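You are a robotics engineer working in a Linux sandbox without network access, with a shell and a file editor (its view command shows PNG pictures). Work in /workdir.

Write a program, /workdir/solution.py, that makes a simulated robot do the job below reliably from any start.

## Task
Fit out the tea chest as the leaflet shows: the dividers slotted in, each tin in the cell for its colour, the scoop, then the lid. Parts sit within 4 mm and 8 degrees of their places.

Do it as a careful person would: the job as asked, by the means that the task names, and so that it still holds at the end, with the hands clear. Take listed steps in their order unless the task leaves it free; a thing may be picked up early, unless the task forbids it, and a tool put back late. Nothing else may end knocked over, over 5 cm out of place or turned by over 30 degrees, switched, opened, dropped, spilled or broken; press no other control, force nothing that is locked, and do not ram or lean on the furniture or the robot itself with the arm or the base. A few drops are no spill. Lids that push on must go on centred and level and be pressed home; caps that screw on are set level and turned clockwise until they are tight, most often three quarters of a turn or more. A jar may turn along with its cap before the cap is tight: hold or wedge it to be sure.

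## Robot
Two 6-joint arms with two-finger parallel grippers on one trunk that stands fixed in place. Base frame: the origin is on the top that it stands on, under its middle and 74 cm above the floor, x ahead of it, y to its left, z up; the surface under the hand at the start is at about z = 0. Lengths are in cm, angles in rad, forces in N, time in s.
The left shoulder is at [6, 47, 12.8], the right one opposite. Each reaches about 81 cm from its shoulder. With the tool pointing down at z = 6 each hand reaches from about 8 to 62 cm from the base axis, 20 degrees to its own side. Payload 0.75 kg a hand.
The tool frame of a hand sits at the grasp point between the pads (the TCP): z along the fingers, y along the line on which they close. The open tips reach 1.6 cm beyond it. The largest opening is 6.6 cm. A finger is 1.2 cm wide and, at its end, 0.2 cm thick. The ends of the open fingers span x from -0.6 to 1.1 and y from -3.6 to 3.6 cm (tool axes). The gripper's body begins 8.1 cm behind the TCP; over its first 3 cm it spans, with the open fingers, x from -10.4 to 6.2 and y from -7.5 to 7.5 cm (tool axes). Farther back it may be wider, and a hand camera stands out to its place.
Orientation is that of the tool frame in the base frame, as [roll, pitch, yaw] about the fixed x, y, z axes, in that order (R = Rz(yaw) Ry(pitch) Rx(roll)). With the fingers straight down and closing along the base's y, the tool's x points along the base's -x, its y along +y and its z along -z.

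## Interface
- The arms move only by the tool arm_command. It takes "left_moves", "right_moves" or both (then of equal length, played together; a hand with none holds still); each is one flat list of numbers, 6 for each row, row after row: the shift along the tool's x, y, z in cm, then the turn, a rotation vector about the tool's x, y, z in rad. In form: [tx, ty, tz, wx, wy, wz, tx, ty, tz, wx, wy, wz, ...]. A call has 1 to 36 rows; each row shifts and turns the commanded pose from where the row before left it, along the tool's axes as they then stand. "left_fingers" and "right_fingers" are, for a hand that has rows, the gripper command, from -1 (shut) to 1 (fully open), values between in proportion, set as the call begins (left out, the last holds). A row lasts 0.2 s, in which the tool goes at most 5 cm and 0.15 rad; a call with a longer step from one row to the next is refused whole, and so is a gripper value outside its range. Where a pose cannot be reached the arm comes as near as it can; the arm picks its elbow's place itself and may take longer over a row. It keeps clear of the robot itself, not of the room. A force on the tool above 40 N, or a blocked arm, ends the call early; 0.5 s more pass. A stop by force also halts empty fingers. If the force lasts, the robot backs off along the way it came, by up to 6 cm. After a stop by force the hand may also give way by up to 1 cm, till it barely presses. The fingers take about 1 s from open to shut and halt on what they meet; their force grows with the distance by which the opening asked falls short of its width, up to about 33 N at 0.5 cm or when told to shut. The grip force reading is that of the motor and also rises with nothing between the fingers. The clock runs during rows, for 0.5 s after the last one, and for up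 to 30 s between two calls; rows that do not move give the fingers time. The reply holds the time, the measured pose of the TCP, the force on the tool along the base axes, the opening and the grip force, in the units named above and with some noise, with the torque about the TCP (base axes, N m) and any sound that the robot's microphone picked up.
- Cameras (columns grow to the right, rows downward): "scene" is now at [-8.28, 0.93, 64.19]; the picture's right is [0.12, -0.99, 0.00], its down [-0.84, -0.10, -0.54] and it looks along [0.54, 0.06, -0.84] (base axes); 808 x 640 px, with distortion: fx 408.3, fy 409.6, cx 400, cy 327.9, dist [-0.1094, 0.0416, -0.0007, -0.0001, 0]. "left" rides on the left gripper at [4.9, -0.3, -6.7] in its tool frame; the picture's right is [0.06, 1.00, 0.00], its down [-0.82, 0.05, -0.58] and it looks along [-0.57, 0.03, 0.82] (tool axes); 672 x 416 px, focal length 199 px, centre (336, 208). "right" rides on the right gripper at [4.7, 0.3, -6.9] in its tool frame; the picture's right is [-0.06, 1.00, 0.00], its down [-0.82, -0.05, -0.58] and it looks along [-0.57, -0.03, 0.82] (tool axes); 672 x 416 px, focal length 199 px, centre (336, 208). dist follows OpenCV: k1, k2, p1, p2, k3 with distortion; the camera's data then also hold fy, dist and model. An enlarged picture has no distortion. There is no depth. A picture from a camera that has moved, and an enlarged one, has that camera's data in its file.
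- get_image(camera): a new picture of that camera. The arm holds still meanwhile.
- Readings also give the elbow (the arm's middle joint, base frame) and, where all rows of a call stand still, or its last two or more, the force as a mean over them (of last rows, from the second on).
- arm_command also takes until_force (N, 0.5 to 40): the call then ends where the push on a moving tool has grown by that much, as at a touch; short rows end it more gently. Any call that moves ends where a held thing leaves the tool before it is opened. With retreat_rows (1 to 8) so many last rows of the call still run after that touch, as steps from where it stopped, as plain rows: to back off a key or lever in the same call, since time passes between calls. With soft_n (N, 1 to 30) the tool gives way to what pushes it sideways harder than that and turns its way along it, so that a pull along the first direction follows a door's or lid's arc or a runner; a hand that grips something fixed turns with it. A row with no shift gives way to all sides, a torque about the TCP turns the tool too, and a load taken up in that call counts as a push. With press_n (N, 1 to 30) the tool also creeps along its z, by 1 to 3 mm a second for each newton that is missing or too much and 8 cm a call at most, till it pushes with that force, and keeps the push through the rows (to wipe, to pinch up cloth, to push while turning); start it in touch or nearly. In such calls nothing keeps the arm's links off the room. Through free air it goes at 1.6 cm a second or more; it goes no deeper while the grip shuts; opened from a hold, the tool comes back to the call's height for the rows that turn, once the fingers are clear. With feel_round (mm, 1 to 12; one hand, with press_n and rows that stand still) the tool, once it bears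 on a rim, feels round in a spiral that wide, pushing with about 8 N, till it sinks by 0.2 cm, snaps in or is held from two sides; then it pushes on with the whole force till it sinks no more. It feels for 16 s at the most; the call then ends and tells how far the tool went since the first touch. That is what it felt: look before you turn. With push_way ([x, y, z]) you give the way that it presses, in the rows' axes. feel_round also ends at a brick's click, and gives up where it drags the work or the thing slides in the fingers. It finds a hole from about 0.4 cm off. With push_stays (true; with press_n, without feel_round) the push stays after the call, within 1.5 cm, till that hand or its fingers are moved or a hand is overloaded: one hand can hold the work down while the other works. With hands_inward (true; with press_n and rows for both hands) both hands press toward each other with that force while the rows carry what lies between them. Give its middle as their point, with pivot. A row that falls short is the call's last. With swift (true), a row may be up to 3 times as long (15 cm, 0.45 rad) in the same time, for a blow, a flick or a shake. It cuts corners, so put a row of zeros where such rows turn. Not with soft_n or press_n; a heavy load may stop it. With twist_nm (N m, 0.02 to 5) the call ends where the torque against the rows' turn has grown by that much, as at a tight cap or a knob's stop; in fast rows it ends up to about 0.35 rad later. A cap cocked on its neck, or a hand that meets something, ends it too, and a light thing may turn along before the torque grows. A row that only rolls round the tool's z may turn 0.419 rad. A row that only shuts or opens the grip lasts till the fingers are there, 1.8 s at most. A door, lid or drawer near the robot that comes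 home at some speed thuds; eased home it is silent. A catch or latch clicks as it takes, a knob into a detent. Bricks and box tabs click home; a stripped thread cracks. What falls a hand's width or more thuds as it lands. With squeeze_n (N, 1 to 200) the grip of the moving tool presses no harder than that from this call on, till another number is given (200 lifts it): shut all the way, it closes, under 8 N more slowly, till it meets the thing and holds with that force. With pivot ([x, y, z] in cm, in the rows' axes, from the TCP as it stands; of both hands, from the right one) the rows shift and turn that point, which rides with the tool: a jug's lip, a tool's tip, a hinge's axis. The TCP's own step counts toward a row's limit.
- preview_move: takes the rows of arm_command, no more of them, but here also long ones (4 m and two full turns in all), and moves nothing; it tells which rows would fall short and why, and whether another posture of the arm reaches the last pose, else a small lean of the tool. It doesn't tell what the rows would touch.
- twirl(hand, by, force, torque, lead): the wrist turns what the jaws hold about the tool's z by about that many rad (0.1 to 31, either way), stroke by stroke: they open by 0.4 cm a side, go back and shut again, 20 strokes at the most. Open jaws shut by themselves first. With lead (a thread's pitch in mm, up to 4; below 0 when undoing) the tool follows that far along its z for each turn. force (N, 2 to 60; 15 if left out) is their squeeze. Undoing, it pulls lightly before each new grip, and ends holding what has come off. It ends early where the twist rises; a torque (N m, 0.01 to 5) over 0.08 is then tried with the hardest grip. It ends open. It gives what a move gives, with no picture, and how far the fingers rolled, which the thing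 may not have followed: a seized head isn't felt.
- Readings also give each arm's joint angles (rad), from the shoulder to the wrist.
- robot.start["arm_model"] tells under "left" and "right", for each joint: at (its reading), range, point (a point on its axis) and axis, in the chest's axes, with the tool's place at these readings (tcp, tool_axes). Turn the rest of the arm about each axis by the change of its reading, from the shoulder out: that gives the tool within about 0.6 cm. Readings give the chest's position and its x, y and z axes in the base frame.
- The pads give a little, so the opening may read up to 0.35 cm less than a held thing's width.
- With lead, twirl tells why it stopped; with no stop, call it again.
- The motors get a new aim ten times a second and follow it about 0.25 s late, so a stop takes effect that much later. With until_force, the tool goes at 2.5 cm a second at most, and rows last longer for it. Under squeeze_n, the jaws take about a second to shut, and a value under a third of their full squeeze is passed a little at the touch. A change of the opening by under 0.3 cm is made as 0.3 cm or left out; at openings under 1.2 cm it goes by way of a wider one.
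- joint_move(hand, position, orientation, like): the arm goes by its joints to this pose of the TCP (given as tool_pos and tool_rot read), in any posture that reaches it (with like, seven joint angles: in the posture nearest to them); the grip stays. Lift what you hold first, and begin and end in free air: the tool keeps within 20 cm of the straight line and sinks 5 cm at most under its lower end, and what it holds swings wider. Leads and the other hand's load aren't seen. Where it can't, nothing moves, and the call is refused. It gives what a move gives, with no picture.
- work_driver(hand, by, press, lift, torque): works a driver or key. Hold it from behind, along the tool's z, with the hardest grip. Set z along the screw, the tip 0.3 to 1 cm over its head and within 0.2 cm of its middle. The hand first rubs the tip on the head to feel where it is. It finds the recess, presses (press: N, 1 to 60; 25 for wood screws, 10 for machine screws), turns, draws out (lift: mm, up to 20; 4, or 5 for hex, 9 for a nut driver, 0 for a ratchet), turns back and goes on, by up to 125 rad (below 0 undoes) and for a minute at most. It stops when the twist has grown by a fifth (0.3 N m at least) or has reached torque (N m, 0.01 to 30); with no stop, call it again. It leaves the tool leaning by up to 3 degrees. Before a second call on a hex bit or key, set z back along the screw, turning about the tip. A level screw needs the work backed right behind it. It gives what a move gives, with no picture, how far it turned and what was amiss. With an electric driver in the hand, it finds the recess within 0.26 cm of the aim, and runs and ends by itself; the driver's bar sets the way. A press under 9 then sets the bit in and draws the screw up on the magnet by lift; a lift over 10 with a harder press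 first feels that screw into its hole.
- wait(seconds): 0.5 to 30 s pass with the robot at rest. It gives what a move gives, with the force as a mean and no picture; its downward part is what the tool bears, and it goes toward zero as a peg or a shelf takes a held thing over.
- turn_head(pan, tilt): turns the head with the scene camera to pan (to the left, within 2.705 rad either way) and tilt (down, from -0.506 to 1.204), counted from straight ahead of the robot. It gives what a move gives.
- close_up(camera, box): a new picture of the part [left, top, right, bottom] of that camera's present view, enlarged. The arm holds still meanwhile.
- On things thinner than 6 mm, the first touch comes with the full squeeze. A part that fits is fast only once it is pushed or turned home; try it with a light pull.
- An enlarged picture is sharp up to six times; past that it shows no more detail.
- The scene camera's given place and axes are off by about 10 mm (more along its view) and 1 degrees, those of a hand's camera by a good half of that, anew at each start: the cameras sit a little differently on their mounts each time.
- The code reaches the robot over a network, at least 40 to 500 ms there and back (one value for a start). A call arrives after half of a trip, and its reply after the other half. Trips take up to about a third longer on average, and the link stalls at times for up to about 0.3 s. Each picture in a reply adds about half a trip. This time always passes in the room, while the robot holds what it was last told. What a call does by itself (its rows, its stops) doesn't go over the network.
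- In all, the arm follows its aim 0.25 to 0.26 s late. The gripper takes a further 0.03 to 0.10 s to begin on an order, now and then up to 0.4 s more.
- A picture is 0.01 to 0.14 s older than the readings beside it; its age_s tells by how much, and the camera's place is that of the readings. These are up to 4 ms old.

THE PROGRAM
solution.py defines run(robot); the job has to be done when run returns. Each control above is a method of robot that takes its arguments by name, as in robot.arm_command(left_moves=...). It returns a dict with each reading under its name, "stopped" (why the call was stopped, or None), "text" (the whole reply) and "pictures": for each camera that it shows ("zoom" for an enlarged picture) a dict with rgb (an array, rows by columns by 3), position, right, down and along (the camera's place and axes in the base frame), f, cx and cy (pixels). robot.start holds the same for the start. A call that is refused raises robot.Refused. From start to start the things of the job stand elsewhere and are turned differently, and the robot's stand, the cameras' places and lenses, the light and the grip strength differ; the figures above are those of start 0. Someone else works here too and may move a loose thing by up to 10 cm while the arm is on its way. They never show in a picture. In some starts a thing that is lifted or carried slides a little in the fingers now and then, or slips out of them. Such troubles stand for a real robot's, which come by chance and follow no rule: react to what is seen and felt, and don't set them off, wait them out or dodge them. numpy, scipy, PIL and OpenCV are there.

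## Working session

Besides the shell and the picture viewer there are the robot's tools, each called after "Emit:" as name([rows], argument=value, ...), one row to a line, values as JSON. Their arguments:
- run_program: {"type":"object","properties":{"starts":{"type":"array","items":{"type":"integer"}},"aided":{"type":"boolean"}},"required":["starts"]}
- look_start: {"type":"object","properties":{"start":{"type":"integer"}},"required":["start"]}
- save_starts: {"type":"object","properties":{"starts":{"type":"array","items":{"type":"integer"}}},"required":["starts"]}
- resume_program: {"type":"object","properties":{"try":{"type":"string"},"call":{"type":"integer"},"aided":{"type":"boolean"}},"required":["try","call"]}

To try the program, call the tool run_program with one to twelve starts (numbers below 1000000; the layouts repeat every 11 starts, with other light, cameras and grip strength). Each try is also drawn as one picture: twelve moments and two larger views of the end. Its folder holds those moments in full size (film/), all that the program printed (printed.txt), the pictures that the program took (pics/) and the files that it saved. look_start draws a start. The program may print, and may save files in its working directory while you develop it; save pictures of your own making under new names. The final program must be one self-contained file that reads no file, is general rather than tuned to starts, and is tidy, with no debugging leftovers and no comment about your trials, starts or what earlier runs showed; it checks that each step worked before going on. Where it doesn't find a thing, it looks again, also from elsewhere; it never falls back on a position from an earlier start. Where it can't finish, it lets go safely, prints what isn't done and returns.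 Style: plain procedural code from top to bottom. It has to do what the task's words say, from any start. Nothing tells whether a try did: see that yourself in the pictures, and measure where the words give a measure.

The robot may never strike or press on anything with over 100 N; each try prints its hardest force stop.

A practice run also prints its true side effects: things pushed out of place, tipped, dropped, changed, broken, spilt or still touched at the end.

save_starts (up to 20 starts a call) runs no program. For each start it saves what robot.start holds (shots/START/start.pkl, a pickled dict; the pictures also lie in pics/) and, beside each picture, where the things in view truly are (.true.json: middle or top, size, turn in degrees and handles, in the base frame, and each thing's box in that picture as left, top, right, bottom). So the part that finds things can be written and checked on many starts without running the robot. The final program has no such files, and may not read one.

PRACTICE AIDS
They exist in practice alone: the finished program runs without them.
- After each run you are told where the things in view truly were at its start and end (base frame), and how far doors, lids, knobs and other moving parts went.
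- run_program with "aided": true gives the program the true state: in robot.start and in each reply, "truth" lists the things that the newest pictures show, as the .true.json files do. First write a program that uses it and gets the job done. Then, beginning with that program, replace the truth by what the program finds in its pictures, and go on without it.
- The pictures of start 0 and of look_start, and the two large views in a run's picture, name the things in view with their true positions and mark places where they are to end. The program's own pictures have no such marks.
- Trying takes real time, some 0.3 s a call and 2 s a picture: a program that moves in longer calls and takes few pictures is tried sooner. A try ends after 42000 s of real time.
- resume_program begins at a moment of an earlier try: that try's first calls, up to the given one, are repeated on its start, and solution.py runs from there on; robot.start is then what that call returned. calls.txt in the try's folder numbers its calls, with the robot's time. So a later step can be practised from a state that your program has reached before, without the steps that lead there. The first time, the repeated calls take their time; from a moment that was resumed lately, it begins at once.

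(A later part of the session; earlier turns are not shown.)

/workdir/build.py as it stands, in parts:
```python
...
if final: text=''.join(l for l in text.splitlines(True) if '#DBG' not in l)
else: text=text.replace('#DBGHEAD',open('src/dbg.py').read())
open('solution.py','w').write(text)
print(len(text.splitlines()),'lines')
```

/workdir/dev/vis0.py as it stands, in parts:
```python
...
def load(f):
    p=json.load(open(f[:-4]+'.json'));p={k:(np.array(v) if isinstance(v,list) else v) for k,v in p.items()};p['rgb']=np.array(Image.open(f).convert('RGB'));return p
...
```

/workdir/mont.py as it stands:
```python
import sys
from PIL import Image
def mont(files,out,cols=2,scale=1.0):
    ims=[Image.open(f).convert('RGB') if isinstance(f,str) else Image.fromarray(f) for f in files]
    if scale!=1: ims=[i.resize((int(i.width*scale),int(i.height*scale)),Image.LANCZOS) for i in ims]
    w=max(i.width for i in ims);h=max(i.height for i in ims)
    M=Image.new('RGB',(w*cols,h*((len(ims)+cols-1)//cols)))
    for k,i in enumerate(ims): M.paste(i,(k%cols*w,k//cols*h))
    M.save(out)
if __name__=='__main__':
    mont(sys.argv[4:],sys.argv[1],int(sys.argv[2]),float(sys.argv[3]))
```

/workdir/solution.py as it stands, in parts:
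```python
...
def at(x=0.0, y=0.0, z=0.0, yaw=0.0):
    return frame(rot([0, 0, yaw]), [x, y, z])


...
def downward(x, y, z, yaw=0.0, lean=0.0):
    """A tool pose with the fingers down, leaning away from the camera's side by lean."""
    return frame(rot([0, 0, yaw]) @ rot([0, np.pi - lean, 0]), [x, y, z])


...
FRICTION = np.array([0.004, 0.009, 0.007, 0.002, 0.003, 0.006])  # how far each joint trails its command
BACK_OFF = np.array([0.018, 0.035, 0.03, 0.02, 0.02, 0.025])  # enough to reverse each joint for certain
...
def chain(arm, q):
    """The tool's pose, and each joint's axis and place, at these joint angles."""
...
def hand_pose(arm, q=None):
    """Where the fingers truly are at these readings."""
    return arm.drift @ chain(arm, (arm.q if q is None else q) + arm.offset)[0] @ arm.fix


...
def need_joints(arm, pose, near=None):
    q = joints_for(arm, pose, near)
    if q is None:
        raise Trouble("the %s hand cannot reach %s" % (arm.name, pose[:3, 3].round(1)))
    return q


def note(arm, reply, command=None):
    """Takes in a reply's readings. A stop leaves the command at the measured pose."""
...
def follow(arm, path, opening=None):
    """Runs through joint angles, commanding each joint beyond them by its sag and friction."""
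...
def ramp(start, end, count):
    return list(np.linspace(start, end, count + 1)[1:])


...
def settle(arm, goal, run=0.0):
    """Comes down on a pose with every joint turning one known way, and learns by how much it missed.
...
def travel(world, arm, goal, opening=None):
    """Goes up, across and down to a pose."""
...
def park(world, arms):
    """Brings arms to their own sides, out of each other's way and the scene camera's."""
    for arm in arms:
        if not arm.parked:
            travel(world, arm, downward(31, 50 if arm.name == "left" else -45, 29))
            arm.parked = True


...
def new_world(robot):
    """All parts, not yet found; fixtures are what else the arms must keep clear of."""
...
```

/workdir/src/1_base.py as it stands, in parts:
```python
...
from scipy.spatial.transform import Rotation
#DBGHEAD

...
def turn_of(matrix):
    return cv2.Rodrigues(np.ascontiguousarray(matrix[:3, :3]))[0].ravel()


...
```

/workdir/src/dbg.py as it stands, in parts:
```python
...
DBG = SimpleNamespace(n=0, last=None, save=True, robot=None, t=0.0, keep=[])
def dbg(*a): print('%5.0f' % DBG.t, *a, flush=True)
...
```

```bash
cd /workdir && cat runs/011_start2/printed.txt | cut -c1-170 | head -190; ls runs/011_start2 | head -20
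```

```text
   10    fit 1 leaflet q 1.00 n 72 [ 1.86 -1.14  0.02] [-3.1   1.62  0.31]
   10 leaflet (53.65 -0.14 -0.85 | -3.0 29.7 0.3) 1.0 0.27338094
   10    fit 2 chest q 0.94 n 225 [-0.16 -0.12 -0.63] [-0.22  0.09  1.1 ]
   10   try chest [30.4 -0. ] q 0.94 cover 0.78
   10    fit 3 chest q 0.86 n 961 [ 0.02 -0.02 -0.05] [-0.16  0.22 -0.09]
   10 found chest (30.26 -0.14 -0.68 | -0.4 0.3 1.0) 0.47/0.86
   31 left eye [ 4.21 -0.67 -6.7 ] contrast 0.79
   57 right eye [ 4.21 -0.3  -6.77] contrast 0.83
   57    fit 4 chest q 0.88 n 342 [-0.36  0.68 -0.59] [ 2.77  4.11 -2.91]
   57    fit 5 chest q 0.83 n 399 [-0.37  1.06  0.09] [ 0.03  3.25 -4.06]
   57    fit 6 chest q 0.81 n 273 [-0.01  0.5  -0.74] [ 3.61  2.43 -2.79]
   57    fit 7 chest q 0.88 n 104 [-0.    0.38  0.18] [ 3.26  0.68 -4.04]
   57    fit 8 chest q 0.81 n 276 [-0.39  0.06 -0.3 ] [-0.39  2.49  2.02]
   57    fit 9 chest q 0.81 n 360 [-0.03  0.03 -0.07] [0.92 0.68 2.35]
   57    fit 10 chest q 0.85 n 331 [-0.23 -0.07 -0.21] [-0.26  0.32  2.55]
   57    fit 11 chest q 0.86 n 408 [-0.28 -0.09 -0.28] [-0.13 -1.27  2.79]
   57    fit 12 chest q 0.85 n 220 [-0.05  0.1  -0.24] [-1.48 -0.47  1.81]
   57    fit 13 chest q 0.82 n 214 [-0.15  0.1  -0.35] [-1.24  0.91  1.95]
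   57    fit 14 chest q 0.85 n 204 [-0.01  0.26  0.01] [-0.65  0.    2.3 ]
   57 calib 11 (30.47 0.09 0.00 | 0.0 0.0 0.2) rms [0.1  0.04 0.13 0.14 0.65 0.1 ]
   57    fit 15 chest q 0.84 n 289 [-0.14  0.09  0.03] [0.28 1.16 0.05]
   57    fit 16 chest q 0.83 n 407 [ 0.05  0.08 -0.01] [ 0.11 -0.42 -0.14]
   57    fit 17 chest q 0.81 n 272 [ 0.05  0.01 -0.04] [0.05 0.3  0.12]
   57    fit 18 chest q 0.91 n 100 [-0.04  0.04  0.07] [ 0.11 -0.14 -0.06]
   57    fit 19 chest q 0.79 n 276 [-0.05  0.01 -0.03] [0.08 0.46 0.03]
   57    fit 20 chest q 0.81 n 361 [ 0.09 -0.   -0.02] [-0.05 -0.35  0.08]
   57    fit 21 chest q 0.85 n 331 [ 0.02  0.05 -0.06] [0.23 0.01 0.03]
   57    fit 22 chest q 0.86 n 408 [-0.02 -0.02 -0.01] [-0.01 -0.04  0.16]
   57    fit 23 chest q 0.85 n 221 [0.   0.01 0.02] [-0.03  0.06 -0.01]
   57    fit 24 chest q 0.81 n 214 [-0.05 -0.04 -0.01] [-0.09  0.2  -0.06]
   57    fit 25 chest q 0.85 n 194 [0.02 0.01 0.06] [-0.02 -0.25 -0.02]
   57 calib 11 (30.54 0.08 0.00 | 0.0 0.0 0.1) rms [0.06 0.03 0.04 0.1  0.41 0.08]
   57 left offset [ 1.59  0.97 -0.24 -4.01 -0.49 -1.77] fix (0.34 -0.11 -0.22 | -0.4 0.1 0.1)
   57 right offset [ 0.57  0.31 -0.13 -1.44 -0.25 -0.37] fix (0.30 0.04 -0.11 | -0.2 0.3 -0.0)
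   57    fit 26 chest q 0.86 n 968 [-0.28 -0.22 -0.68] [-0.39  0.31  0.94]
   57    fit 27 chest q 0.85 n 1097 [ 0.04 -0.   -0.03] [-0.03 -0.02 -0.04]
   57    fit 28 stand q 0.94 n 386 [-0.28  0.16 -0.08] [0.   0.   1.89]
   57   try stand [ 44.4 -29.6] q 0.94 cover 0.69
   57    fit 29 stand q 0.91 n 1014 [ 0.07 -0.04 -0.09] [0.  0.  0.3]
   57 found stand (44.19 -29.48 -0.17 | 0.0 0.0 2.2) 0.47/0.91
   57    fit 30 rest q 0.99 n 199 [-0.29  0.68 -0.05] [0.   0.   0.18]
   57   try rest [41.2  4. ] q 0.99 cover 0.63
   57    fit 31 rest q 0.95 n 460 [ 0.03 -0.09 -0.03] [ 0.    0.   -0.64]
   57   notches 0.08562698 0.37622362
   57 found rest (40.61 3.74 -0.08 | 0.0 0.0 89.5) 0.49/0.95
   57    fit 32 lid q 0.87 n 194 [-0.01  0.41 -0.02] [0.   0.   0.28]
   57   try lid [ 24.4 -38. ] q 0.87 cover 0.60
   57    fit 33 lid q 0.95 n 562 [-0.06 -0.01 -0.04] [ 0.    0.   -0.05]
   57 found lid (24.14 -37.69 -0.06 | 0.0 0.0 30.2) 0.43/0.95
   57    fit 34 scoop q 0.85 n 41 [-0.99  0.23 -0.04] [0.   0.   0.69]
   57   try scoop [ 44.4 -14. ] q 0.85 cover 0.66
   57    fit 35 scoop q 0.87 n 90 [ 0.34  0.01 -0.01] [0.   0.   1.16]
   57 found scoop (43.73 -13.82 -0.05 | 0.0 0.0 7.8) 0.43/0.87
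   57    fit 36 yellow_tin q 0.94 n 36 [-0.17 -0.16 -0.03] [0. 0. 0.]
   57   try yellow tin [30.  20.4] q 0.94 cover 0.77
   57    fit 37 yellow_tin q 0.98 n 64 [0.03 0.01 0.  ] [0. 0. 0.]
   57 found yellow tin (29.86 20.25 -0.02 | 0.0 0.0 0.0) 0.47/0.98
   57    fit 38 red_tin q 1.00 n 35 [ 0.48 -0.   -0.01] [0. 0. 0.]
   57   try red tin [56.  31.2] q 1.00 cover 0.81
   57    fit 39 red_tin q 0.88 n 50 [-0.04 -0.01 -0.01] [0. 0. 0.]
   57 found red tin (56.45 31.18 -0.02 | 0.0 0.0 0.0) 0.50/0.88
   57    fit 40 green_tin q 1.00 n 38 [-0.05 -0.24 -0.03] [0. 0. 0.]
   57   try green tin [ 9.2 24.4] q 1.00 cover 0.67
   57    fit 41 green_tin q 0.93 n 70 [-0.04 -0.02  0.01] [0. 0. 0.]
   57 found green tin (9.11 24.14 -0.02 | 0.0 0.0 0.0) 0.50/0.93
   57    fit 42 black_tin q 0.95 n 43 [ 0.5   0.54 -0.02] [0. 0. 0.]
   57   try black tin [29.2 28.4] q 0.95 cover 0.78
   57    fit 43 black_tin q 0.92 n 61 [-0.04 -0.01 -0.01] [0. 0. 0.]
   57 found black tin (29.65 28.93 -0.03 | 0.0 0.0 0.0) 0.48/0.92
   57    fit 44 orange_tin q 0.68 n 31 [0.83 1.59 0.1 ] [0. 0. 0.]
   57   try orange tin [64.8 51.6] q 0.68 cover 0.46
   57    fit 45 orange_tin q 1.00 n 33 [0.76 0.4  0.02] [0. 0. 0.]
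   57   try orange tin [52.4 40.8] q 1.00 cover 0.60
   57    fit 46 orange_tin q 0.68 n 71 [-0.01 -0.03 -0.01] [0. 0. 0.]
   57 found orange tin (53.15 41.16 0.01 | 0.0 0.0 0.0) 0.50/0.68
   57    fit 47 purple_tin q 0.97 n 30 [-0.23 -0.09 -0.02] [0. 0. 0.]
   57   try purple tin [42.4 28. ] q 0.97 cover 0.66
   57    fit 48 purple_tin q 0.91 n 55 [ 0.02  0.04 -0.  ] [0. 0. 0.]
   57 found purple tin (42.20 27.95 -0.02 | 0.0 0.0 0.0) 0.48/0.91
   57    fit 49 white_tin q 0.93 n 41 [-1.07 -0.78 -0.03] [0. 0. 0.]
   57   try white tin [17.2 15.6] q 0.93 cover 0.69
   57    fit 50 white_tin q 0.91 n 78 [-0.03 -0.02  0.03] [0. 0. 0.]
   57 found white tin (16.10 14.80 0.00 | 0.0 0.0 0.0) 0.46/0.91
   57    fit 51 blue_tin q 1.00 n 40 [-0.58 -0.1  -0.03] [0. 0. 0.]
   57   try blue tin [16.8  3.2] q 1.00 cover 0.69
   57    fit 52 blue_tin q 0.89 n 71 [-0.06  0.01 -0.01] [0. 0. 0.]
   57 found blue tin (16.16 3.11 -0.04 | 0.0 0.0 0.0) 0.50/0.89
   57 PLAN short divider right cost 1.44 hold (-3.22 0.00 3.31 | 180.0 18.9 180.0) to (0.00 7.80 0.80 | 0.0 0.0 0.0) 0.1s
   82    fit 53 stand q 0.78 n 381 [ 0.11 -0.04  0.05] [-0.07  0.1  -0.07]
   84    fit 54 stand q 0.76 n 348 [-0.04 -0.    0.03] [-0.01  0.03 -0.06]
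   84   pick error [ 0.54 -0.03  0.71] [ 0.59  1.   -0.39]
   87    fit 55 stand q 0.78 n 376 [ 0.02 -0.02 -0.03] [-0.03  0.07 -0.03]
   87   pick error [ 0.15 -0.09  0.  ] [0.31 0.26 0.28]
   90    fit 56 stand q 0.81 n 392 [-0.01  0.01 -0.01] [-0.    0.05  0.01]
   90   pick error [-0.15 -0.02 -0.12] [ 0.01 -0.03 -0.09]
   93    fit 57 stand q 0.77 n 389 [ 0.01 -0.    0.  ] [-0.01  0.04 -0.05]
   93   pick error [ 0.08  0.11 -0.02] [-0.12 -0.14 -0.18]
   95   down error [ 0.01 -0.06 -0.03] [ 0.15 -0.21  0.23]
   96   gap 0.3 force 32.6 grip (-1.90 0.13 4.18 | -179.9 -19.1 179.5)
  106    fit 58 chest q 0.82 n 411 [ 0.05 -0.06 -0.03] [ 0.04 -0.27 -0.01]
  106    fit 59 short_divider q 0.87 n 46 [-0.06  0.01 -0.03] [0.55 1.46 1.35]
  106   seen error [-0.37  0.18 -0.23 -0.36 -0.08 -0.59] grip (-1.89 -0.04 4.20 | 179.5 -20.6 -178.9)
  109   read error [ 0.6  -0.14  0.08  0.61 -0.21  0.07]
  111   read error [ 0.05 -0.01 -0.09  0.05  0.01 -0.08]
  111    fit 60 chest q 0.82 n 379 [0.01 0.01 0.01] [-0.   -0.06  0.01]
  111    fit 61 short_divider q 0.87 n 47 [ 0.1  -0.01 -0.07] [ 0.19  1.38 -0.17]
  111   seen error [-0.15 -0.1  -0.08 -0.16 -0.07 -0.36] grip (-1.72 -0.06 4.18 | 179.2 -21.9 -179.0)
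  114   read error [-0.07  0.13  0.04 -0.07  0.09  0.02]
  117   read error [-0.06 -0.09 -0.07 -0.06 -0.07 -0.04]
  119   read error [ 0.05 -0.17  0.03  0.05 -0.16  0.02]
  122   read error [-0.03 -0.09  0.2  -0.03 -0.08  0.18]
  122    fit 62 chest q 0.84 n 444 [-0.02  0.01 -0.02] [-0.01 -0.03 -0.01]
  122    fit 63 short_divider q 0.79 n 47 [ 0.03 -0.01 -0.04] [0.28 0.38 0.12]
  122   seen error [-0.08 -0.09  0.27 -0.07 -0.15  0.16] grip (-1.68 -0.09 4.14 | 178.9 -22.3 -178.8)
  125   read error [ 0.03  0.26 -0.12  0.03  0.21 -0.07]
  128   read error [-0.11 -0.01 -0.08 -0.11 -0.02 -0.12]
  130   read error [0.08 0.03 0.03 0.08 0.06 0.03]
  132   read error [ 0.11 -0.25  0.02  0.11 -0.24  0.03]
  132    fit 64 chest q 0.83 n 403 [ 0.01 -0.01  0.01] [0.03 0.01 0.01]
  132    fit 65 short_divider q 0.79 n 48 [-0.09 -0.01 -0.04] [0.25 1.45 0.49]
  132   seen error [ 0.12 -0.25  0.22  0.12 -0.35 -0.05] grip (-1.70 -0.13 4.14 | 178.6 -23.8 -178.2)
  136   read error [-0.04 -0.01 -0.25 -0.04 -0.02 -0.25]
  137    fit 66 chest q 0.80 n 372 [ 0.01 -0.02  0.01] [-0.02 -0.01  0.  ]
  137    fit 67 short_divider q 0.88 n 52 [0.07 0.01 0.03] [ 0.61  0.64 -0.01]
  137   stage 3.9 felt [0.01 0.1  0.61 0.01 0.08 0.61] seen [-0.09  0.08  0.6  -0.09  0.02  0.48] force [-2.2, -1.8, 4.7]
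  142    fit 68 chest q 0.82 n 440 [-0.01  0.03  0.01] [ 0.01 -0.01 -0.01]
  142    fit 69 short_divider q 0.81 n 53 [ 0.09 -0.01 -0.07] [-0.27  0.77 -0.32]
  142   seen error [-0.28 -0.09  0.13 -0.29  0.   -0.06] grip (-1.47 -0.14 4.14 | 178.2 -25.2 -178.3)
  145   read error [0.1  0.2  0.34 0.1  0.16 0.36]
  148   read error [-0.1   0.03 -0.29 -0.1   0.04 -0.29]
  150   read error [ 0.07 -0.01 -0.16  0.07 -0.05 -0.14]
  152   read error [-0.13  0.06  0.11 -0.13  0.05  0.13]
  152    fit 70 chest q 0.82 n 442 [-0.01 -0.05 -0.01] [-0.04  0.03 -0.06]
  152    fit 71 short_divider q 0.82 n 49 [ 0.15 -0.03 -0.22] [-0.19  0.95 -0.37]
  152   seen error [-0.38  0.04  0.3  -0.39  0.07  0.13] grip (-1.27 -0.15 3.95 | 178.3 -26.1 -178.7)
  156   read error [ 0.03 -0.11 -0.01  0.03 -0.09 -0.01]
  158   read error [-0.13  0.02  0.05 -0.13  0.01  0.06]
  161   read error [ 0.11 -0.05  0.17  0.11 -0.01  0.17]
  163   read error [ 0.14  0.   -0.15  0.14  0.01 -0.14]
  163    fit 72 chest q 0.81 n 401 [ 0.01 -0.   -0.01] [-0.08  0.06  0.01]
  163    fit 73 short_divider q 0.75 n 52 [ 0.04 -0.01 -0.1 ] [-0.13  0.18 -0.07]
  163   seen error [ 0.06  0.01 -0.07  0.06  0.03 -0.09] grip (-1.22 -0.15 3.85 | 178.5 -26.3 -178.9)
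  166    fit 74 chest q 0.88 n 420 [-0.03 -0.   -0.01] [0.06 0.17 0.08]
  166    fit 75 short_divider q 0.74 n 47 [ 0.17 -0.01 -0.16] [-0.01 -1.79 -0.76]
  166   stage 3.9 felt [-0.01  0.01  0.01 -0.01  0.04 -0.03] seen [-0.21 -0.07 -0.03 -0.22  0.08  0.29] force [0.6, 3.8, 2.3]
  169    fit 76 chest q 0.78 n 326 [-0.01  0.02  0.03] [0.07 0.05 0.01]
  169    fit 77 short_divider q 0.79 n 34 [-0.07  0.08 -0.14] [ 0.11 -0.6  -0.87]
  169   stage 0.7000000000000001 felt [-0.03  0.16  1.26 -0.03  0.18  1.38] seen [-0.04  0.14  1.43 -0.04  0.27  1.66] force [-2.7, -2.7, 10.1]
  175    fit 78 chest q 0.81 n 371 [ 0.06 -0.02  0.01] [-0.02 -0.15 -0.08]
  175    fit 79 short_divider q 0.73 n 49 [ 0.26 -0.07  0.15] [-0.26 -1.1  -0.12]
  175   seen error [-0.2   0.01 -0.01 -0.2   0.02  0.17] grip (-1.01 -0.09 3.62 | 178.7 -22.8 179.3)
  178   read error [ 0.07 -0.21  0.03  0.07 -0.23 -0.03]
  181   read error [ 0.03  0.23 -0.3   0.03  0.29 -0.26]
  183   read error [-0.21 -0.17 -0.02 -0.21 -0.21 -0.04]
  186   read error [ 0.3  -0.02  0.29  0.3   0.01  0.27]
  186    fit 80 chest q 0.79 n 378 [-0.03 -0.01 -0.03] [-0.01  0.07 -0.01]
  186    fit 81 short_divider q 0.72 n 53 [ 0.13 -0.01  0.03] [ 0.21 -1.9   0.04]
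  186   seen error [ 0.22 -0.02  0.08  0.22 -0.05  0.41] grip (-0.95 -0.12 3.62 | 178.4 -20.9 179.4)
  189   read error [-0.31 -0.18 -0.64 -0.31 -0.26 -0.64]
  191   read error [-0.01  0.17  0.24 -0.01  0.19  0.28]
  194   read error [ 0.06 -0.    0.37  0.06  0.03  0.35]
  194    fit 82 chest q 0.81 n 393 [-0.03  0.04  0.01] [0.1  0.2  0.03]
  194    fit 83 short_divider q 0.67 n 54 [0.29 0.01 0.06] [-0.02  1.75 -0.2 ]
  194   seen error [-0.27 -0.03  0.31 -0.27  0.04 -0.01] grip (-0.60 -0.10 3.71 | 178.5 -22.7 179.2)
  197   read error [ 0.2   0.08 -0.02  0.2   0.04 -0.02]
  200   read error [-0.19 -0.07 -0.04 -0.19 -0.01 -0.04]
  202   read error [ 0.12  0.08 -0.05  0.12  0.04 -0.05]
  204   read error [-0.02 -0.03  0.13 -0.02  0.01  0.14]
  204    fit 84 chest q 0.80 n 356 [ 0.02 -0.03  0.  ] [-0.06 -0.13  0.  ]
  204    fit 85 short_divider q 0.70 n 53 [-0.01  0.    0.08] [0.01 0.69 0.02]
  204   seen error [-0.04  0.    0.15 -0.04  0.02  0.  ] grip (-0.58 -0.10 3.80 | 178.5 -23.4 179.2)
  207    fit 86 chest q 0.82 n 364 [-0.02 -0.02 -0.02] [-0.02  0.02 -0.01]
  207    fit 87 short_divider q 0.85 n 47 [-0.1   0.    0.06] [ 0.19  0.79 -0.24]
  207   stage 3.9 felt [ 0.14  0.02 -0.    0.14 -0.06 -0.05] seen [ 0.2  -0.02  0.04  0.2  -0.08 -0.16] force [2.4, 6.4, 0.5]
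  211    fit 88 chest q 0.82 n 300 [-0.01  0.09  0.05] [0.08 0.11 0.03]
  211    fit 89 short_divider q 0.72 n 43 [-0.11 -0.13  0.02] [-0.01  2.08  2.31]
  211   stage 0.7000000000000001 felt [0.49 0.11 0.84 0.49 0.05 1.07] seen [ 0.46  0.1   1.05  0.47 -0.33  0.89] force [-0.8, 0.9, 13.6]
  216    fit 90 chest q 0.81 n 345 [ 0.05 -0.05 -0.04] [-0.14 -0.2  -0.05]
  216    fit 91 short_divider q 0.65 n 52 [0.02 0.12 0.01] [-0.03 -0.8  -1.95]
  216   seen error [ 0.19  0.32 -0.3   0.18  0.58 -0.22] grip (-0.69 -0.12 3.90 | 178.3 -25.4 179.4)
  220   read error [-0.12 -0.21 -0.06 -0.12 -0.23 -0.06]
  222   read error [-0.18  0.11 -0.12 -0.18  0.11 -0.1 ]
  224   read error [ 0.06 -0.01  0.23  0.06  0.04  0.27]
  224    fit 92 chest q 0.84 n 361 [-0.   -0.03  0.  ] [ 0.03 -0.05 -0.01]
  224    fit 93 short_divider q 0.73 n 51 [0.08 0.01 0.08] [-0.18  0.54 -0.2 ]
  224   seen error [-0.01  0.02  0.2  -0.02  0.11  0.11] grip (-0.59 -0.09 3.99 | 178.5 -26.0 179.1)
  228   read error [-0.04  0.03 -0.05 -0.04  0.03 -0.07]
  228    fit 94 chest q 0.82 n 372 [ 0.   -0.02 -0.  ] [-0.02 -0.02  0.03]
  228    fit 95 short_divider q 0.76 n 50 [0.12 0.   0.07] [ 0.13 -0.05 -0.23]
  228   seen error [-0.14  0.01 -0.14 -0.14  0.03 -0.17] grip (-0.47 -0.10 4.05 | 178.4 -25.9 178.9)
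calls.txt
f001_leaflet.jpg
f002_chest.jpg
f003_chest.jpg
f004_chest.jpg
f005_chest.jpg
f006_chest.jpg
f007_chest.jpg
f008_chest.jpg
f009_chest.jpg
f010_chest.jpg
f011_chest.jpg
f012_chest.jpg
f013_chest.jpg
f014_chest.jpg
f015_chest.jpg
f016_chest.jpg
f017_chest.jpg
f018_chest.jpg
f019_chest.jpg
```

View /workdir/runs/011_start2/film.png

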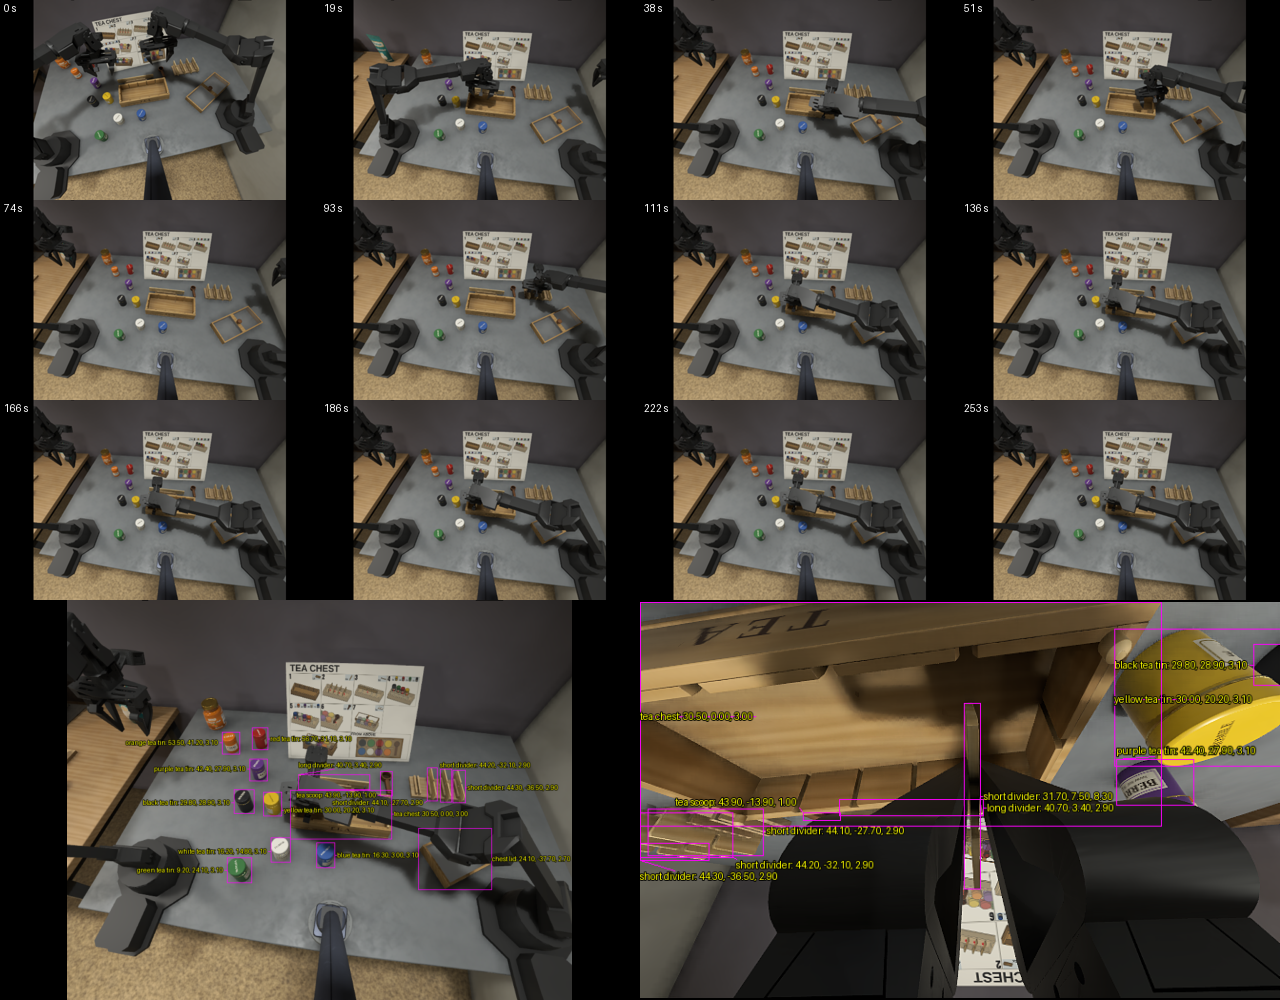

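```bash
cd /workdir && python3 - <<'E'
from mont import mont
import glob
d='runs/011_start2/'
mont([glob.glob(d+'f%03d*'%i)[0] for i in (59,67,77,99)],'/tmp/m.png',1,0.85)
E
```

```text
(no output)
```

View /tmp/m.png

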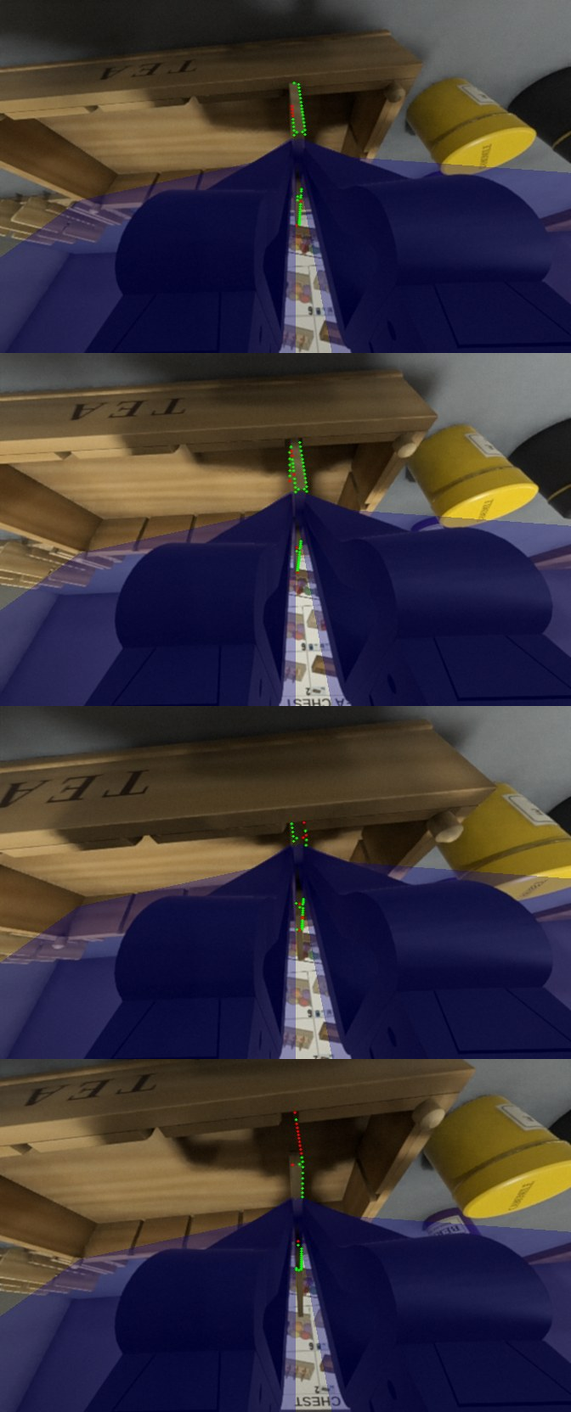

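```bash
cd /workdir && head -12 runs/011_start2/calls.txt | cut -c1-150; mkdir -p exp; cat > exp.py <<'E'
"""python3 exp.py exp/foo.py : library + experiment's own run()"""
import sys,glob
text='\n\n'.join(open(f).read().strip('\n')+'\n' for f in sorted(glob.glob('src/[0-8]*.py')))
text=text.replace('#DBGHEAD',open('src/dbg.py').read())+'\n\n'+open(sys.argv[1]).read()
open('solution.py','w').write(text)
E
cat > exp/settle1.py <<'E'
def jm(arm,q):
    T=chain(arm,q)[0]
    note(arm,arm.robot.joint_move(hand=arm.name,position=T[:3,3].tolist(),orientation=Rotation.from_matrix(T[:3,:3]).as_euler('xyz').tolist()),T)
def run(robot):
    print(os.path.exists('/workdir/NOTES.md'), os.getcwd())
    world=new_world(robot); park(world,world.arms); arm=world.arms[1]
    rng=np.random.default_rng(0); log=[]
    for base in (downward(28,7.8,14,0,0.33),downward(30,-8,14,0.8,0.0)):
        travel(world,arm,base); settle(arm,base); settle(arm,base)
        for m in 'ABCDE':
            R=[];t0=DBG.t
            for k in range(8):
                goal=at(*rng.normal(size=3)*0.15)@base
                q=need_joints(arm,goal,arm.q)
                rise=5*(q-need_joints(arm,at(z=-0.5)@goal,q)); rise/=max(1,np.abs(rise).max()/0.1)
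                back=q+np.where(rise<-0.004,-1,1)*np.maximum(np.abs(rise),BACK_OFF)
                w=np.sign(q-back)
                if m=='A': follow(arm,ramp(arm.q,back,3)+[back]+ramp(back,q,4))
                if m=='B': follow(arm,ramp(arm.q,back,3)+[back]+[q+(back-q)*s for s in (.75,.5,.3,.2,.12,.06,.02,0)])
                if m=='C': jm(arm,back+arm.sag-FRICTION*w); jm(arm,q+arm.sag+FRICTION*w)
                if m=='D': follow(arm,ramp(arm.q,back,3)+[back]+ramp(back,q,4)+[q]*4)
                if m=='E': follow(arm,ramp(arm.q,back,3)+[back]+[q+(back-q)*s for s in (.7,.4,0)])
                e=np.r_[(arm.q-q)*1e3,(hand_pose(arm)[:3,3]-goal[:3,3])*10]; R.append(e); log.append((m,q,back,arm.q,arm.sag.copy()))
            R=np.array(R); print(m,'t %.1f'%((DBG.t-t0)/8),'mean',R.mean(0).round(1),'std',R.std(0).round(2))
        print((back-q)*1e3, q)
    pickle.dump(log,open('log.pkl','wb'))
    park(world,world.arms)
E
python3 exp.py exp/settle1.py
```

```text
1 0.8 s joint_move
2 1.7 s joint_move
3 5.7 s arm_command
4 9.7 s arm_command
5 11.1 s turn_head
6 11.2 s close_up
7 12.3 s close_up
8 18.8 s arm_command
9 18.9 s get_image
10 21.2 s arm_command
11 21.3 s get_image
12 24.3 s arm_command
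```

Emit:
run_program(starts=[2], aided=true)

```text
start 2: the program crashed; ended at 25 s after 9 calls; force stops 0; side effects: none; picture: runs/012_start2/film.png
truly, at the start (base frame, cm): short divider middle [43.9, -23.0, 2.9], turned 2.0 degrees; short divider middle [44.1, -27.4, 2.9], turned 2.0 degrees; short divider middle [44.3, -31.8, 2.9], turned 2.0 degrees; short divider middle [44.4, -36.2, 2.9], turned 2.0 degrees; long divider middle [40.7, 3.4, 2.9], turned -91.0 degrees; black tea tin middle [29.8, 28.9, 3.1], turned 162.0 degrees; green tea tin middle [9.2, 24.1, 3.1], turned 23.0 degrees; red tea tin middle [56.7, 31.1, 3.1], turned 34.0 degrees; yellow tea tin middle [30.0, 20.2, 3.1], turned -144.0 degrees; blue tea tin middle [16.3, 3.0, 3.1], turned -38.0 degrees; white tea tin middle [16.2, 14.8, 3.1], turned -43.0 degrees; purple tea tin middle [42.4, 27.9, 3.1], turned -16.0 degrees; orange tea tin middle [53.5, 41.2, 3.1], turned -69.0 degrees; tea scoop middle [43.9, -13.9, 1.0], turned -83.0 degrees; chest lid middle [24.1, -37.7, 2.7], turned 120.0 degrees; tea chest middle [30.5, 0.0, 3.0], turned -90.0 degrees
truly, at the end (base frame, cm): short divider middle [43.9, -23.0, 2.9], turned 2.0 degrees; short divider middle [44.1, -27.4, 2.9], turned 2.0 degrees; short divider middle [44.3, -31.8, 2.9], turned 2.0 degrees; short divider middle [44.4, -36.2, 2.9], turned 2.0 degrees; long divider middle [40.7, 3.4, 2.9], turned -91.0 degrees; black tea tin middle [29.8, 28.9, 3.1], turned 162.0 degrees; green tea tin middle [9.2, 24.1, 3.1], turned 23.0 degrees; red tea tin middle [56.7, 31.1, 3.1], turned 34.0 degrees; yellow tea tin middle [30.0, 20.2, 3.1], turned -144.0 degrees; blue tea tin middle [16.3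, 3.0, 3.1], turned -38.0 degrees; white tea tin middle [16.2, 14.8, 3.1], turned -43.0 degrees; purple tea tin middle [42.4, 27.9, 3.1], turned -16.0 degrees; orange tea tin middle [53.5, 41.2, 3.1], turned -69.0 degrees; tea scoop middle [43.9, -13.9, 1.0], turned -83.0 degrees; chest lid middle [24.1, -37.7, 2.7], turned 120.0 degrees; tea chest middle [30.5, 0.0, 3.0], turned -90.0 degrees
True /workdir/runs/012_start2
Traceback (most recent call last):
  File "solution.py", line 1285, in run
    q=need_joints(arm,goal,arm.q)
  File "solution.py", line 606, in need_joints
    raise Trouble("the %s hand cannot reach %s" % (arm.name, pose[:3, 3].round(1)))
<run_path>.Trouble: the right hand cannot reach [28.2  7.9 13.9]
```

```bash
cd /workdir && sed -i 's/downward(28,7.8,14,0,0.33)/downward(27.3,7.6,9.0,0,0.33)/' exp/settle1.py && python3 exp.py exp/settle1.py
```

```text
(no output)
```

Emit:
run_program(starts=[2], aided=true)

```text
start 2: the program ran to its end; ended at 240 s after 107 calls; force stops 0; side effects: none; picture: runs/013_start2/film.png
truly, at the start (base frame, cm): short divider middle [43.9, -23.0, 2.9], turned 2.0 degrees; short divider middle [44.1, -27.4, 2.9], turned 2.0 degrees; short divider middle [44.3, -31.8, 2.9], turned 2.0 degrees; short divider middle [44.4, -36.2, 2.9], turned 2.0 degrees; long divider middle [40.7, 3.4, 2.9], turned -91.0 degrees; black tea tin middle [29.8, 28.9, 3.1], turned 162.0 degrees; green tea tin middle [9.2, 24.1, 3.1], turned 23.0 degrees; red tea tin middle [56.7, 31.1, 3.1], turned 34.0 degrees; yellow tea tin middle [30.0, 20.2, 3.1], turned -144.0 degrees; blue tea tin middle [16.3, 3.0, 3.1], turned -38.0 degrees; white tea tin middle [16.2, 14.8, 3.1], turned -43.0 degrees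; purple tea tin middle [42.4, 27.9, 3.1], turned -16.0 degrees; orange tea tin middle [53.5, 41.2, 3.1], turned -69.0 degrees; tea scoop middle [43.9, -13.9, 1.0], turned -83.0 degrees; chest lid middle [24.1, -37.7, 2.7], turned 120.0 degrees; tea chest middle [30.5, 0.0, 3.0], turned -90.0 degrees
truly, at the end (base frame, cm): short divider middle [43.9, -23.0, 2.9], turned 2.0 degrees; short divider middle [44.1, -27.4, 2.9], turned 2.0 degrees; short divider middle [44.3, -31.8, 2.9], turned 2.0 degrees; short divider middle [44.4, -36.2, 2.9], turned 2.0 degrees; long divider middle [40.7, 3.4, 2.9], turned -91.0 degrees; black tea tin middle [29.8, 28.9, 3.1], turned 162.0 degrees; green tea tin middle [9.2, 24.1, 3.1], turned 23.0 degrees; red tea tin middle [56.7, 31.1, 3.1], turned 34.0 degrees; yellow tea tin middle [30.0, 20.2, 3.1], turned -144.0 degrees; blue tea tin middle [16.3, 3.0, 3.1], turned -38.0 degrees; white tea tin middle [16.2, 14.8, 3.1], turned -43.0 degrees; purple tea tin middle [42.4, 27.9, 3.1], turned -16.0 degrees; orange tea tin middle [53.5, 41.2, 3.1], turned -69.0 degrees; tea scoop middle [43.9, -13.9, 1.0], turned -83.0 degrees; chest lid middle [24.1, -37.7, 2.7], turned 120.0 degrees; divider stand middle [44.2, -29.6, 1.2], turned -88.0 degrees
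True /workdir/runs/013_start2
A t 2.4 mean [ 0.6 -2.   4.7  1.3 -2.4 -0.7 -0.7 -0.1 -0.4] std [1.02 2.37 5.24 1.66 2.87 2.13 0.87 0.39 0.49]
B t 3.2 mean [ 1.5  0.   0.4  2.3 -0.2 -0.6 -1.2  0.4 -0.3] std [1.64 4.94 9.38 2.4  6.49 2.97 0.59 0.73 0.29]
C t 1.8 mean [ -1.9   5.2 -10.4   1.9   6.6  -2.3   0.8   0.1   0. ] std [0.3  3.45 7.08 1.96 5.6  1.37 0.19 0.22 0.26]
D t 3.2 mean [ 0.1  0.  -0.3  2.5 -1.  -2.4 -0.4  0.4 -0.1] std [1.31 3.64 7.99 2.09 5.96 2.55 0.69 0.47 0.49]
E t 2.2 mean [-1.5 -4.4  6.4  2.5 -3.1 -0.4  0.2 -0.6  0.5] std [1.21 4.75 9.58 1.58 5.83 2.02 0.79 0.75 0.81]
[ 18.    35.   -85.5   20.    80.13 -26.44] [ 1.3   0.87  0.68 -0.32  1.5   1.31]
A t 2.4 mean [ 1.2  1.1  2.1  2.5  0.6  1.9 -1.2  0.  -1.1] std [2.38 3.15 4.34 2.52 2.18 3.72 0.96 0.72 0.45]
B t 3.2 mean [-1.8  2.8 -0.5  4.   1.8 -1.2 -0.1 -0.2 -1.1] std [1.64 3.53 6.05 2.04 4.55 2.28 0.8  0.62 0.67]
C t 1.8 mean [-1.9  3.4 -4.1  3.9  6.2 -0.2  0.  -0.2 -0.3] std [0.98 2.   3.23 2.2  3.46 3.43 0.19 0.24 0.13]
D t 3.2 mean [-0.7  1.1  1.5  3.7  2.1 -0.1 -0.8 -0.4 -0.9] std [1.55 3.56 5.5  2.06 4.1  2.5  0.77 0.63 0.73]
E t 2.2 mean [-0.3  3.5 -2.3  3.5  2.8  1.6 -0.5  0.3 -0.9] std [2.48 4.01 4.27 2.56 2.61 3.5  1.09 0.72 1.17]
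[ 18.   -35.   -59.77  20.    75.98  25.  ] [1.01 0.36 1.39 0.   1.4  0.21]
```

```bash
cd /workdir && cat > dev/lib.py <<'E'
import glob,pickle,sys
text='\n\n'.join(open(f).read() for f in sorted(glob.glob('/workdir/src/[0-9]*.py'))).replace('#DBGHEAD',open('/workdir/src/dbg.py').read())
exec(compile(text,'lib','exec'))
class Fake:
    class Refused(Exception): pass
    def __init__(s,n): s.start=pickle.load(open('/workdir/shots/%d/start.pkl'%n,'rb'))
    def joint_move(s,**k): return {**s.start,'stopped':None}
E
python3 - <<'E'
import sys; sys.path.insert(0,'dev')
from lib import *
w=new_world(Fake(2)); arm=w.arms[1]
log=pickle.load(open('runs/013_start2/log.pkl','rb'))
for i in range(0,80,8):
    E=[]
    for m,q,back,qm,sag in log[i:i+8]:
        a,b=chain(arm,q)[0],chain(arm,qm)[0]
        E.append(np.r_[(b[:3,3]-a[:3,3])*10,np.degrees(turn_of(b[:3,:3]@a[:3,:3].T))])
    E=np.array(E); print(m,E.mean(0),E.std(0))
    if m=='C': print(E); print(np.array([(l[3]-l[1])*1e3 for l in log[i:i+8]]))
E
```

```text
A [-0.69 -0.14 -0.39 -0.02  0.08  0.12] [0.87 0.39 0.49 0.07 0.1  0.13]
B [-1.24  0.4  -0.27  0.01  0.13  0.12] [0.59 0.73 0.29 0.14 0.14 0.14]
C [ 0.82  0.12  0.03 -0.07  0.12 -0.1 ] [0.19 0.22 0.26 0.12 0.12 0.08]
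[[ 0.69 -0.27 -0.39 -0.03  0.11  0.08]
 [ 1.    0.01 -0.24 -0.09  0.   -0.12]
 [ 0.93 -0.09 -0.2  -0.3   0.11 -0.14]
 [ 0.85  0.48  0.34 -0.14  0.23 -0.14]
 [ 1.15  0.25  0.24  0.09 -0.11 -0.06]
 [ 0.64  0.11  0.34 -0.09  0.23 -0.12]
 [ 0.52  0.22 -0.   -0.09  0.29 -0.24]
 [ 0.8   0.22  0.12  0.09  0.11 -0.06]]
[[ -1.93   0.27   0.34   2.06  -0.58  -3.29]
 [ -1.51   4.53  -7.78  -0.32   4.65  -0.91]
 [ -1.72   9.34 -17.42   0.8   13.25  -3.65]
 [ -2.21   9.73 -20.35   3.57  13.43  -4.2 ]
 [ -1.29   1.59  -3.36  -1.51  -0.27  -0.14]
 [ -2.12   5.97 -13.28   3.71   9.33  -3.06]
 [ -2.11   8.28 -16.8    4.46  11.41  -1.52]
 [ -2.     2.09  -4.79   2.45   1.39  -1.43]]
D [-0.44  0.37 -0.09  0.06  0.12  0.15] [0.69 0.48 0.49 0.12 0.12 0.09]
E [ 0.22 -0.62  0.46  0.08  0.12 -0.01] [0.79 0.75 0.81 0.08 0.1  0.18]
A [-1.2   0.   -1.14 -0.11  0.23 -0.07] [0.96 0.72 0.45 0.09 0.12 0.1 ]
B [-0.07 -0.21 -1.16 -0.08  0.31 -0.07] [0.8  0.62 0.68 0.18 0.07 0.07]
C [-0.   -0.21 -0.33 -0.15  0.35 -0.13] [0.19 0.24 0.13 0.14 0.11 0.14]
[[-0.18 -0.04 -0.2  -0.14  0.43 -0.14]
 [-0.08 -0.34 -0.26  0.02  0.43 -0.02]
 [-0.13  0.36 -0.39 -0.23  0.51  0.03]
 [ 0.35 -0.36 -0.14 -0.31  0.42 -0.02]
 [ 0.1  -0.39 -0.52  0.1   0.35 -0.02]
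 [-0.21 -0.31 -0.28 -0.14  0.27 -0.37]
 [-0.08 -0.25 -0.53 -0.35  0.21 -0.25]
 [ 0.2  -0.35 -0.34 -0.14  0.18 -0.25]]
[[-1.87  3.95 -5.47  5.06  7.6  -0.19]
 [-3.06  1.56 -1.54  6.61  3.67 -3.66]
 [-1.69  6.7  -9.12  5.48 10.45 -3.14]
 [-2.55  5.58 -8.16  3.47 11.06 -2.68]
 [-3.27  0.56  0.92  6.11  0.3  -3.83]
 [-1.13  2.04 -2.2   2.69  4.71  4.85]
 [-0.13  4.47 -5.17  0.01  7.89  4.27]
 [-1.41  2.16 -2.2   1.47  3.81  2.75]]
D [-0.76 -0.46 -0.96 -0.12  0.32 -0.07] [0.77 0.63 0.73 0.07 0.15 0.08]
E [-0.47  0.33 -0.92 -0.09  0.29 -0.14] [1.08 0.72 1.18 0.12 0.15 0.08]
```

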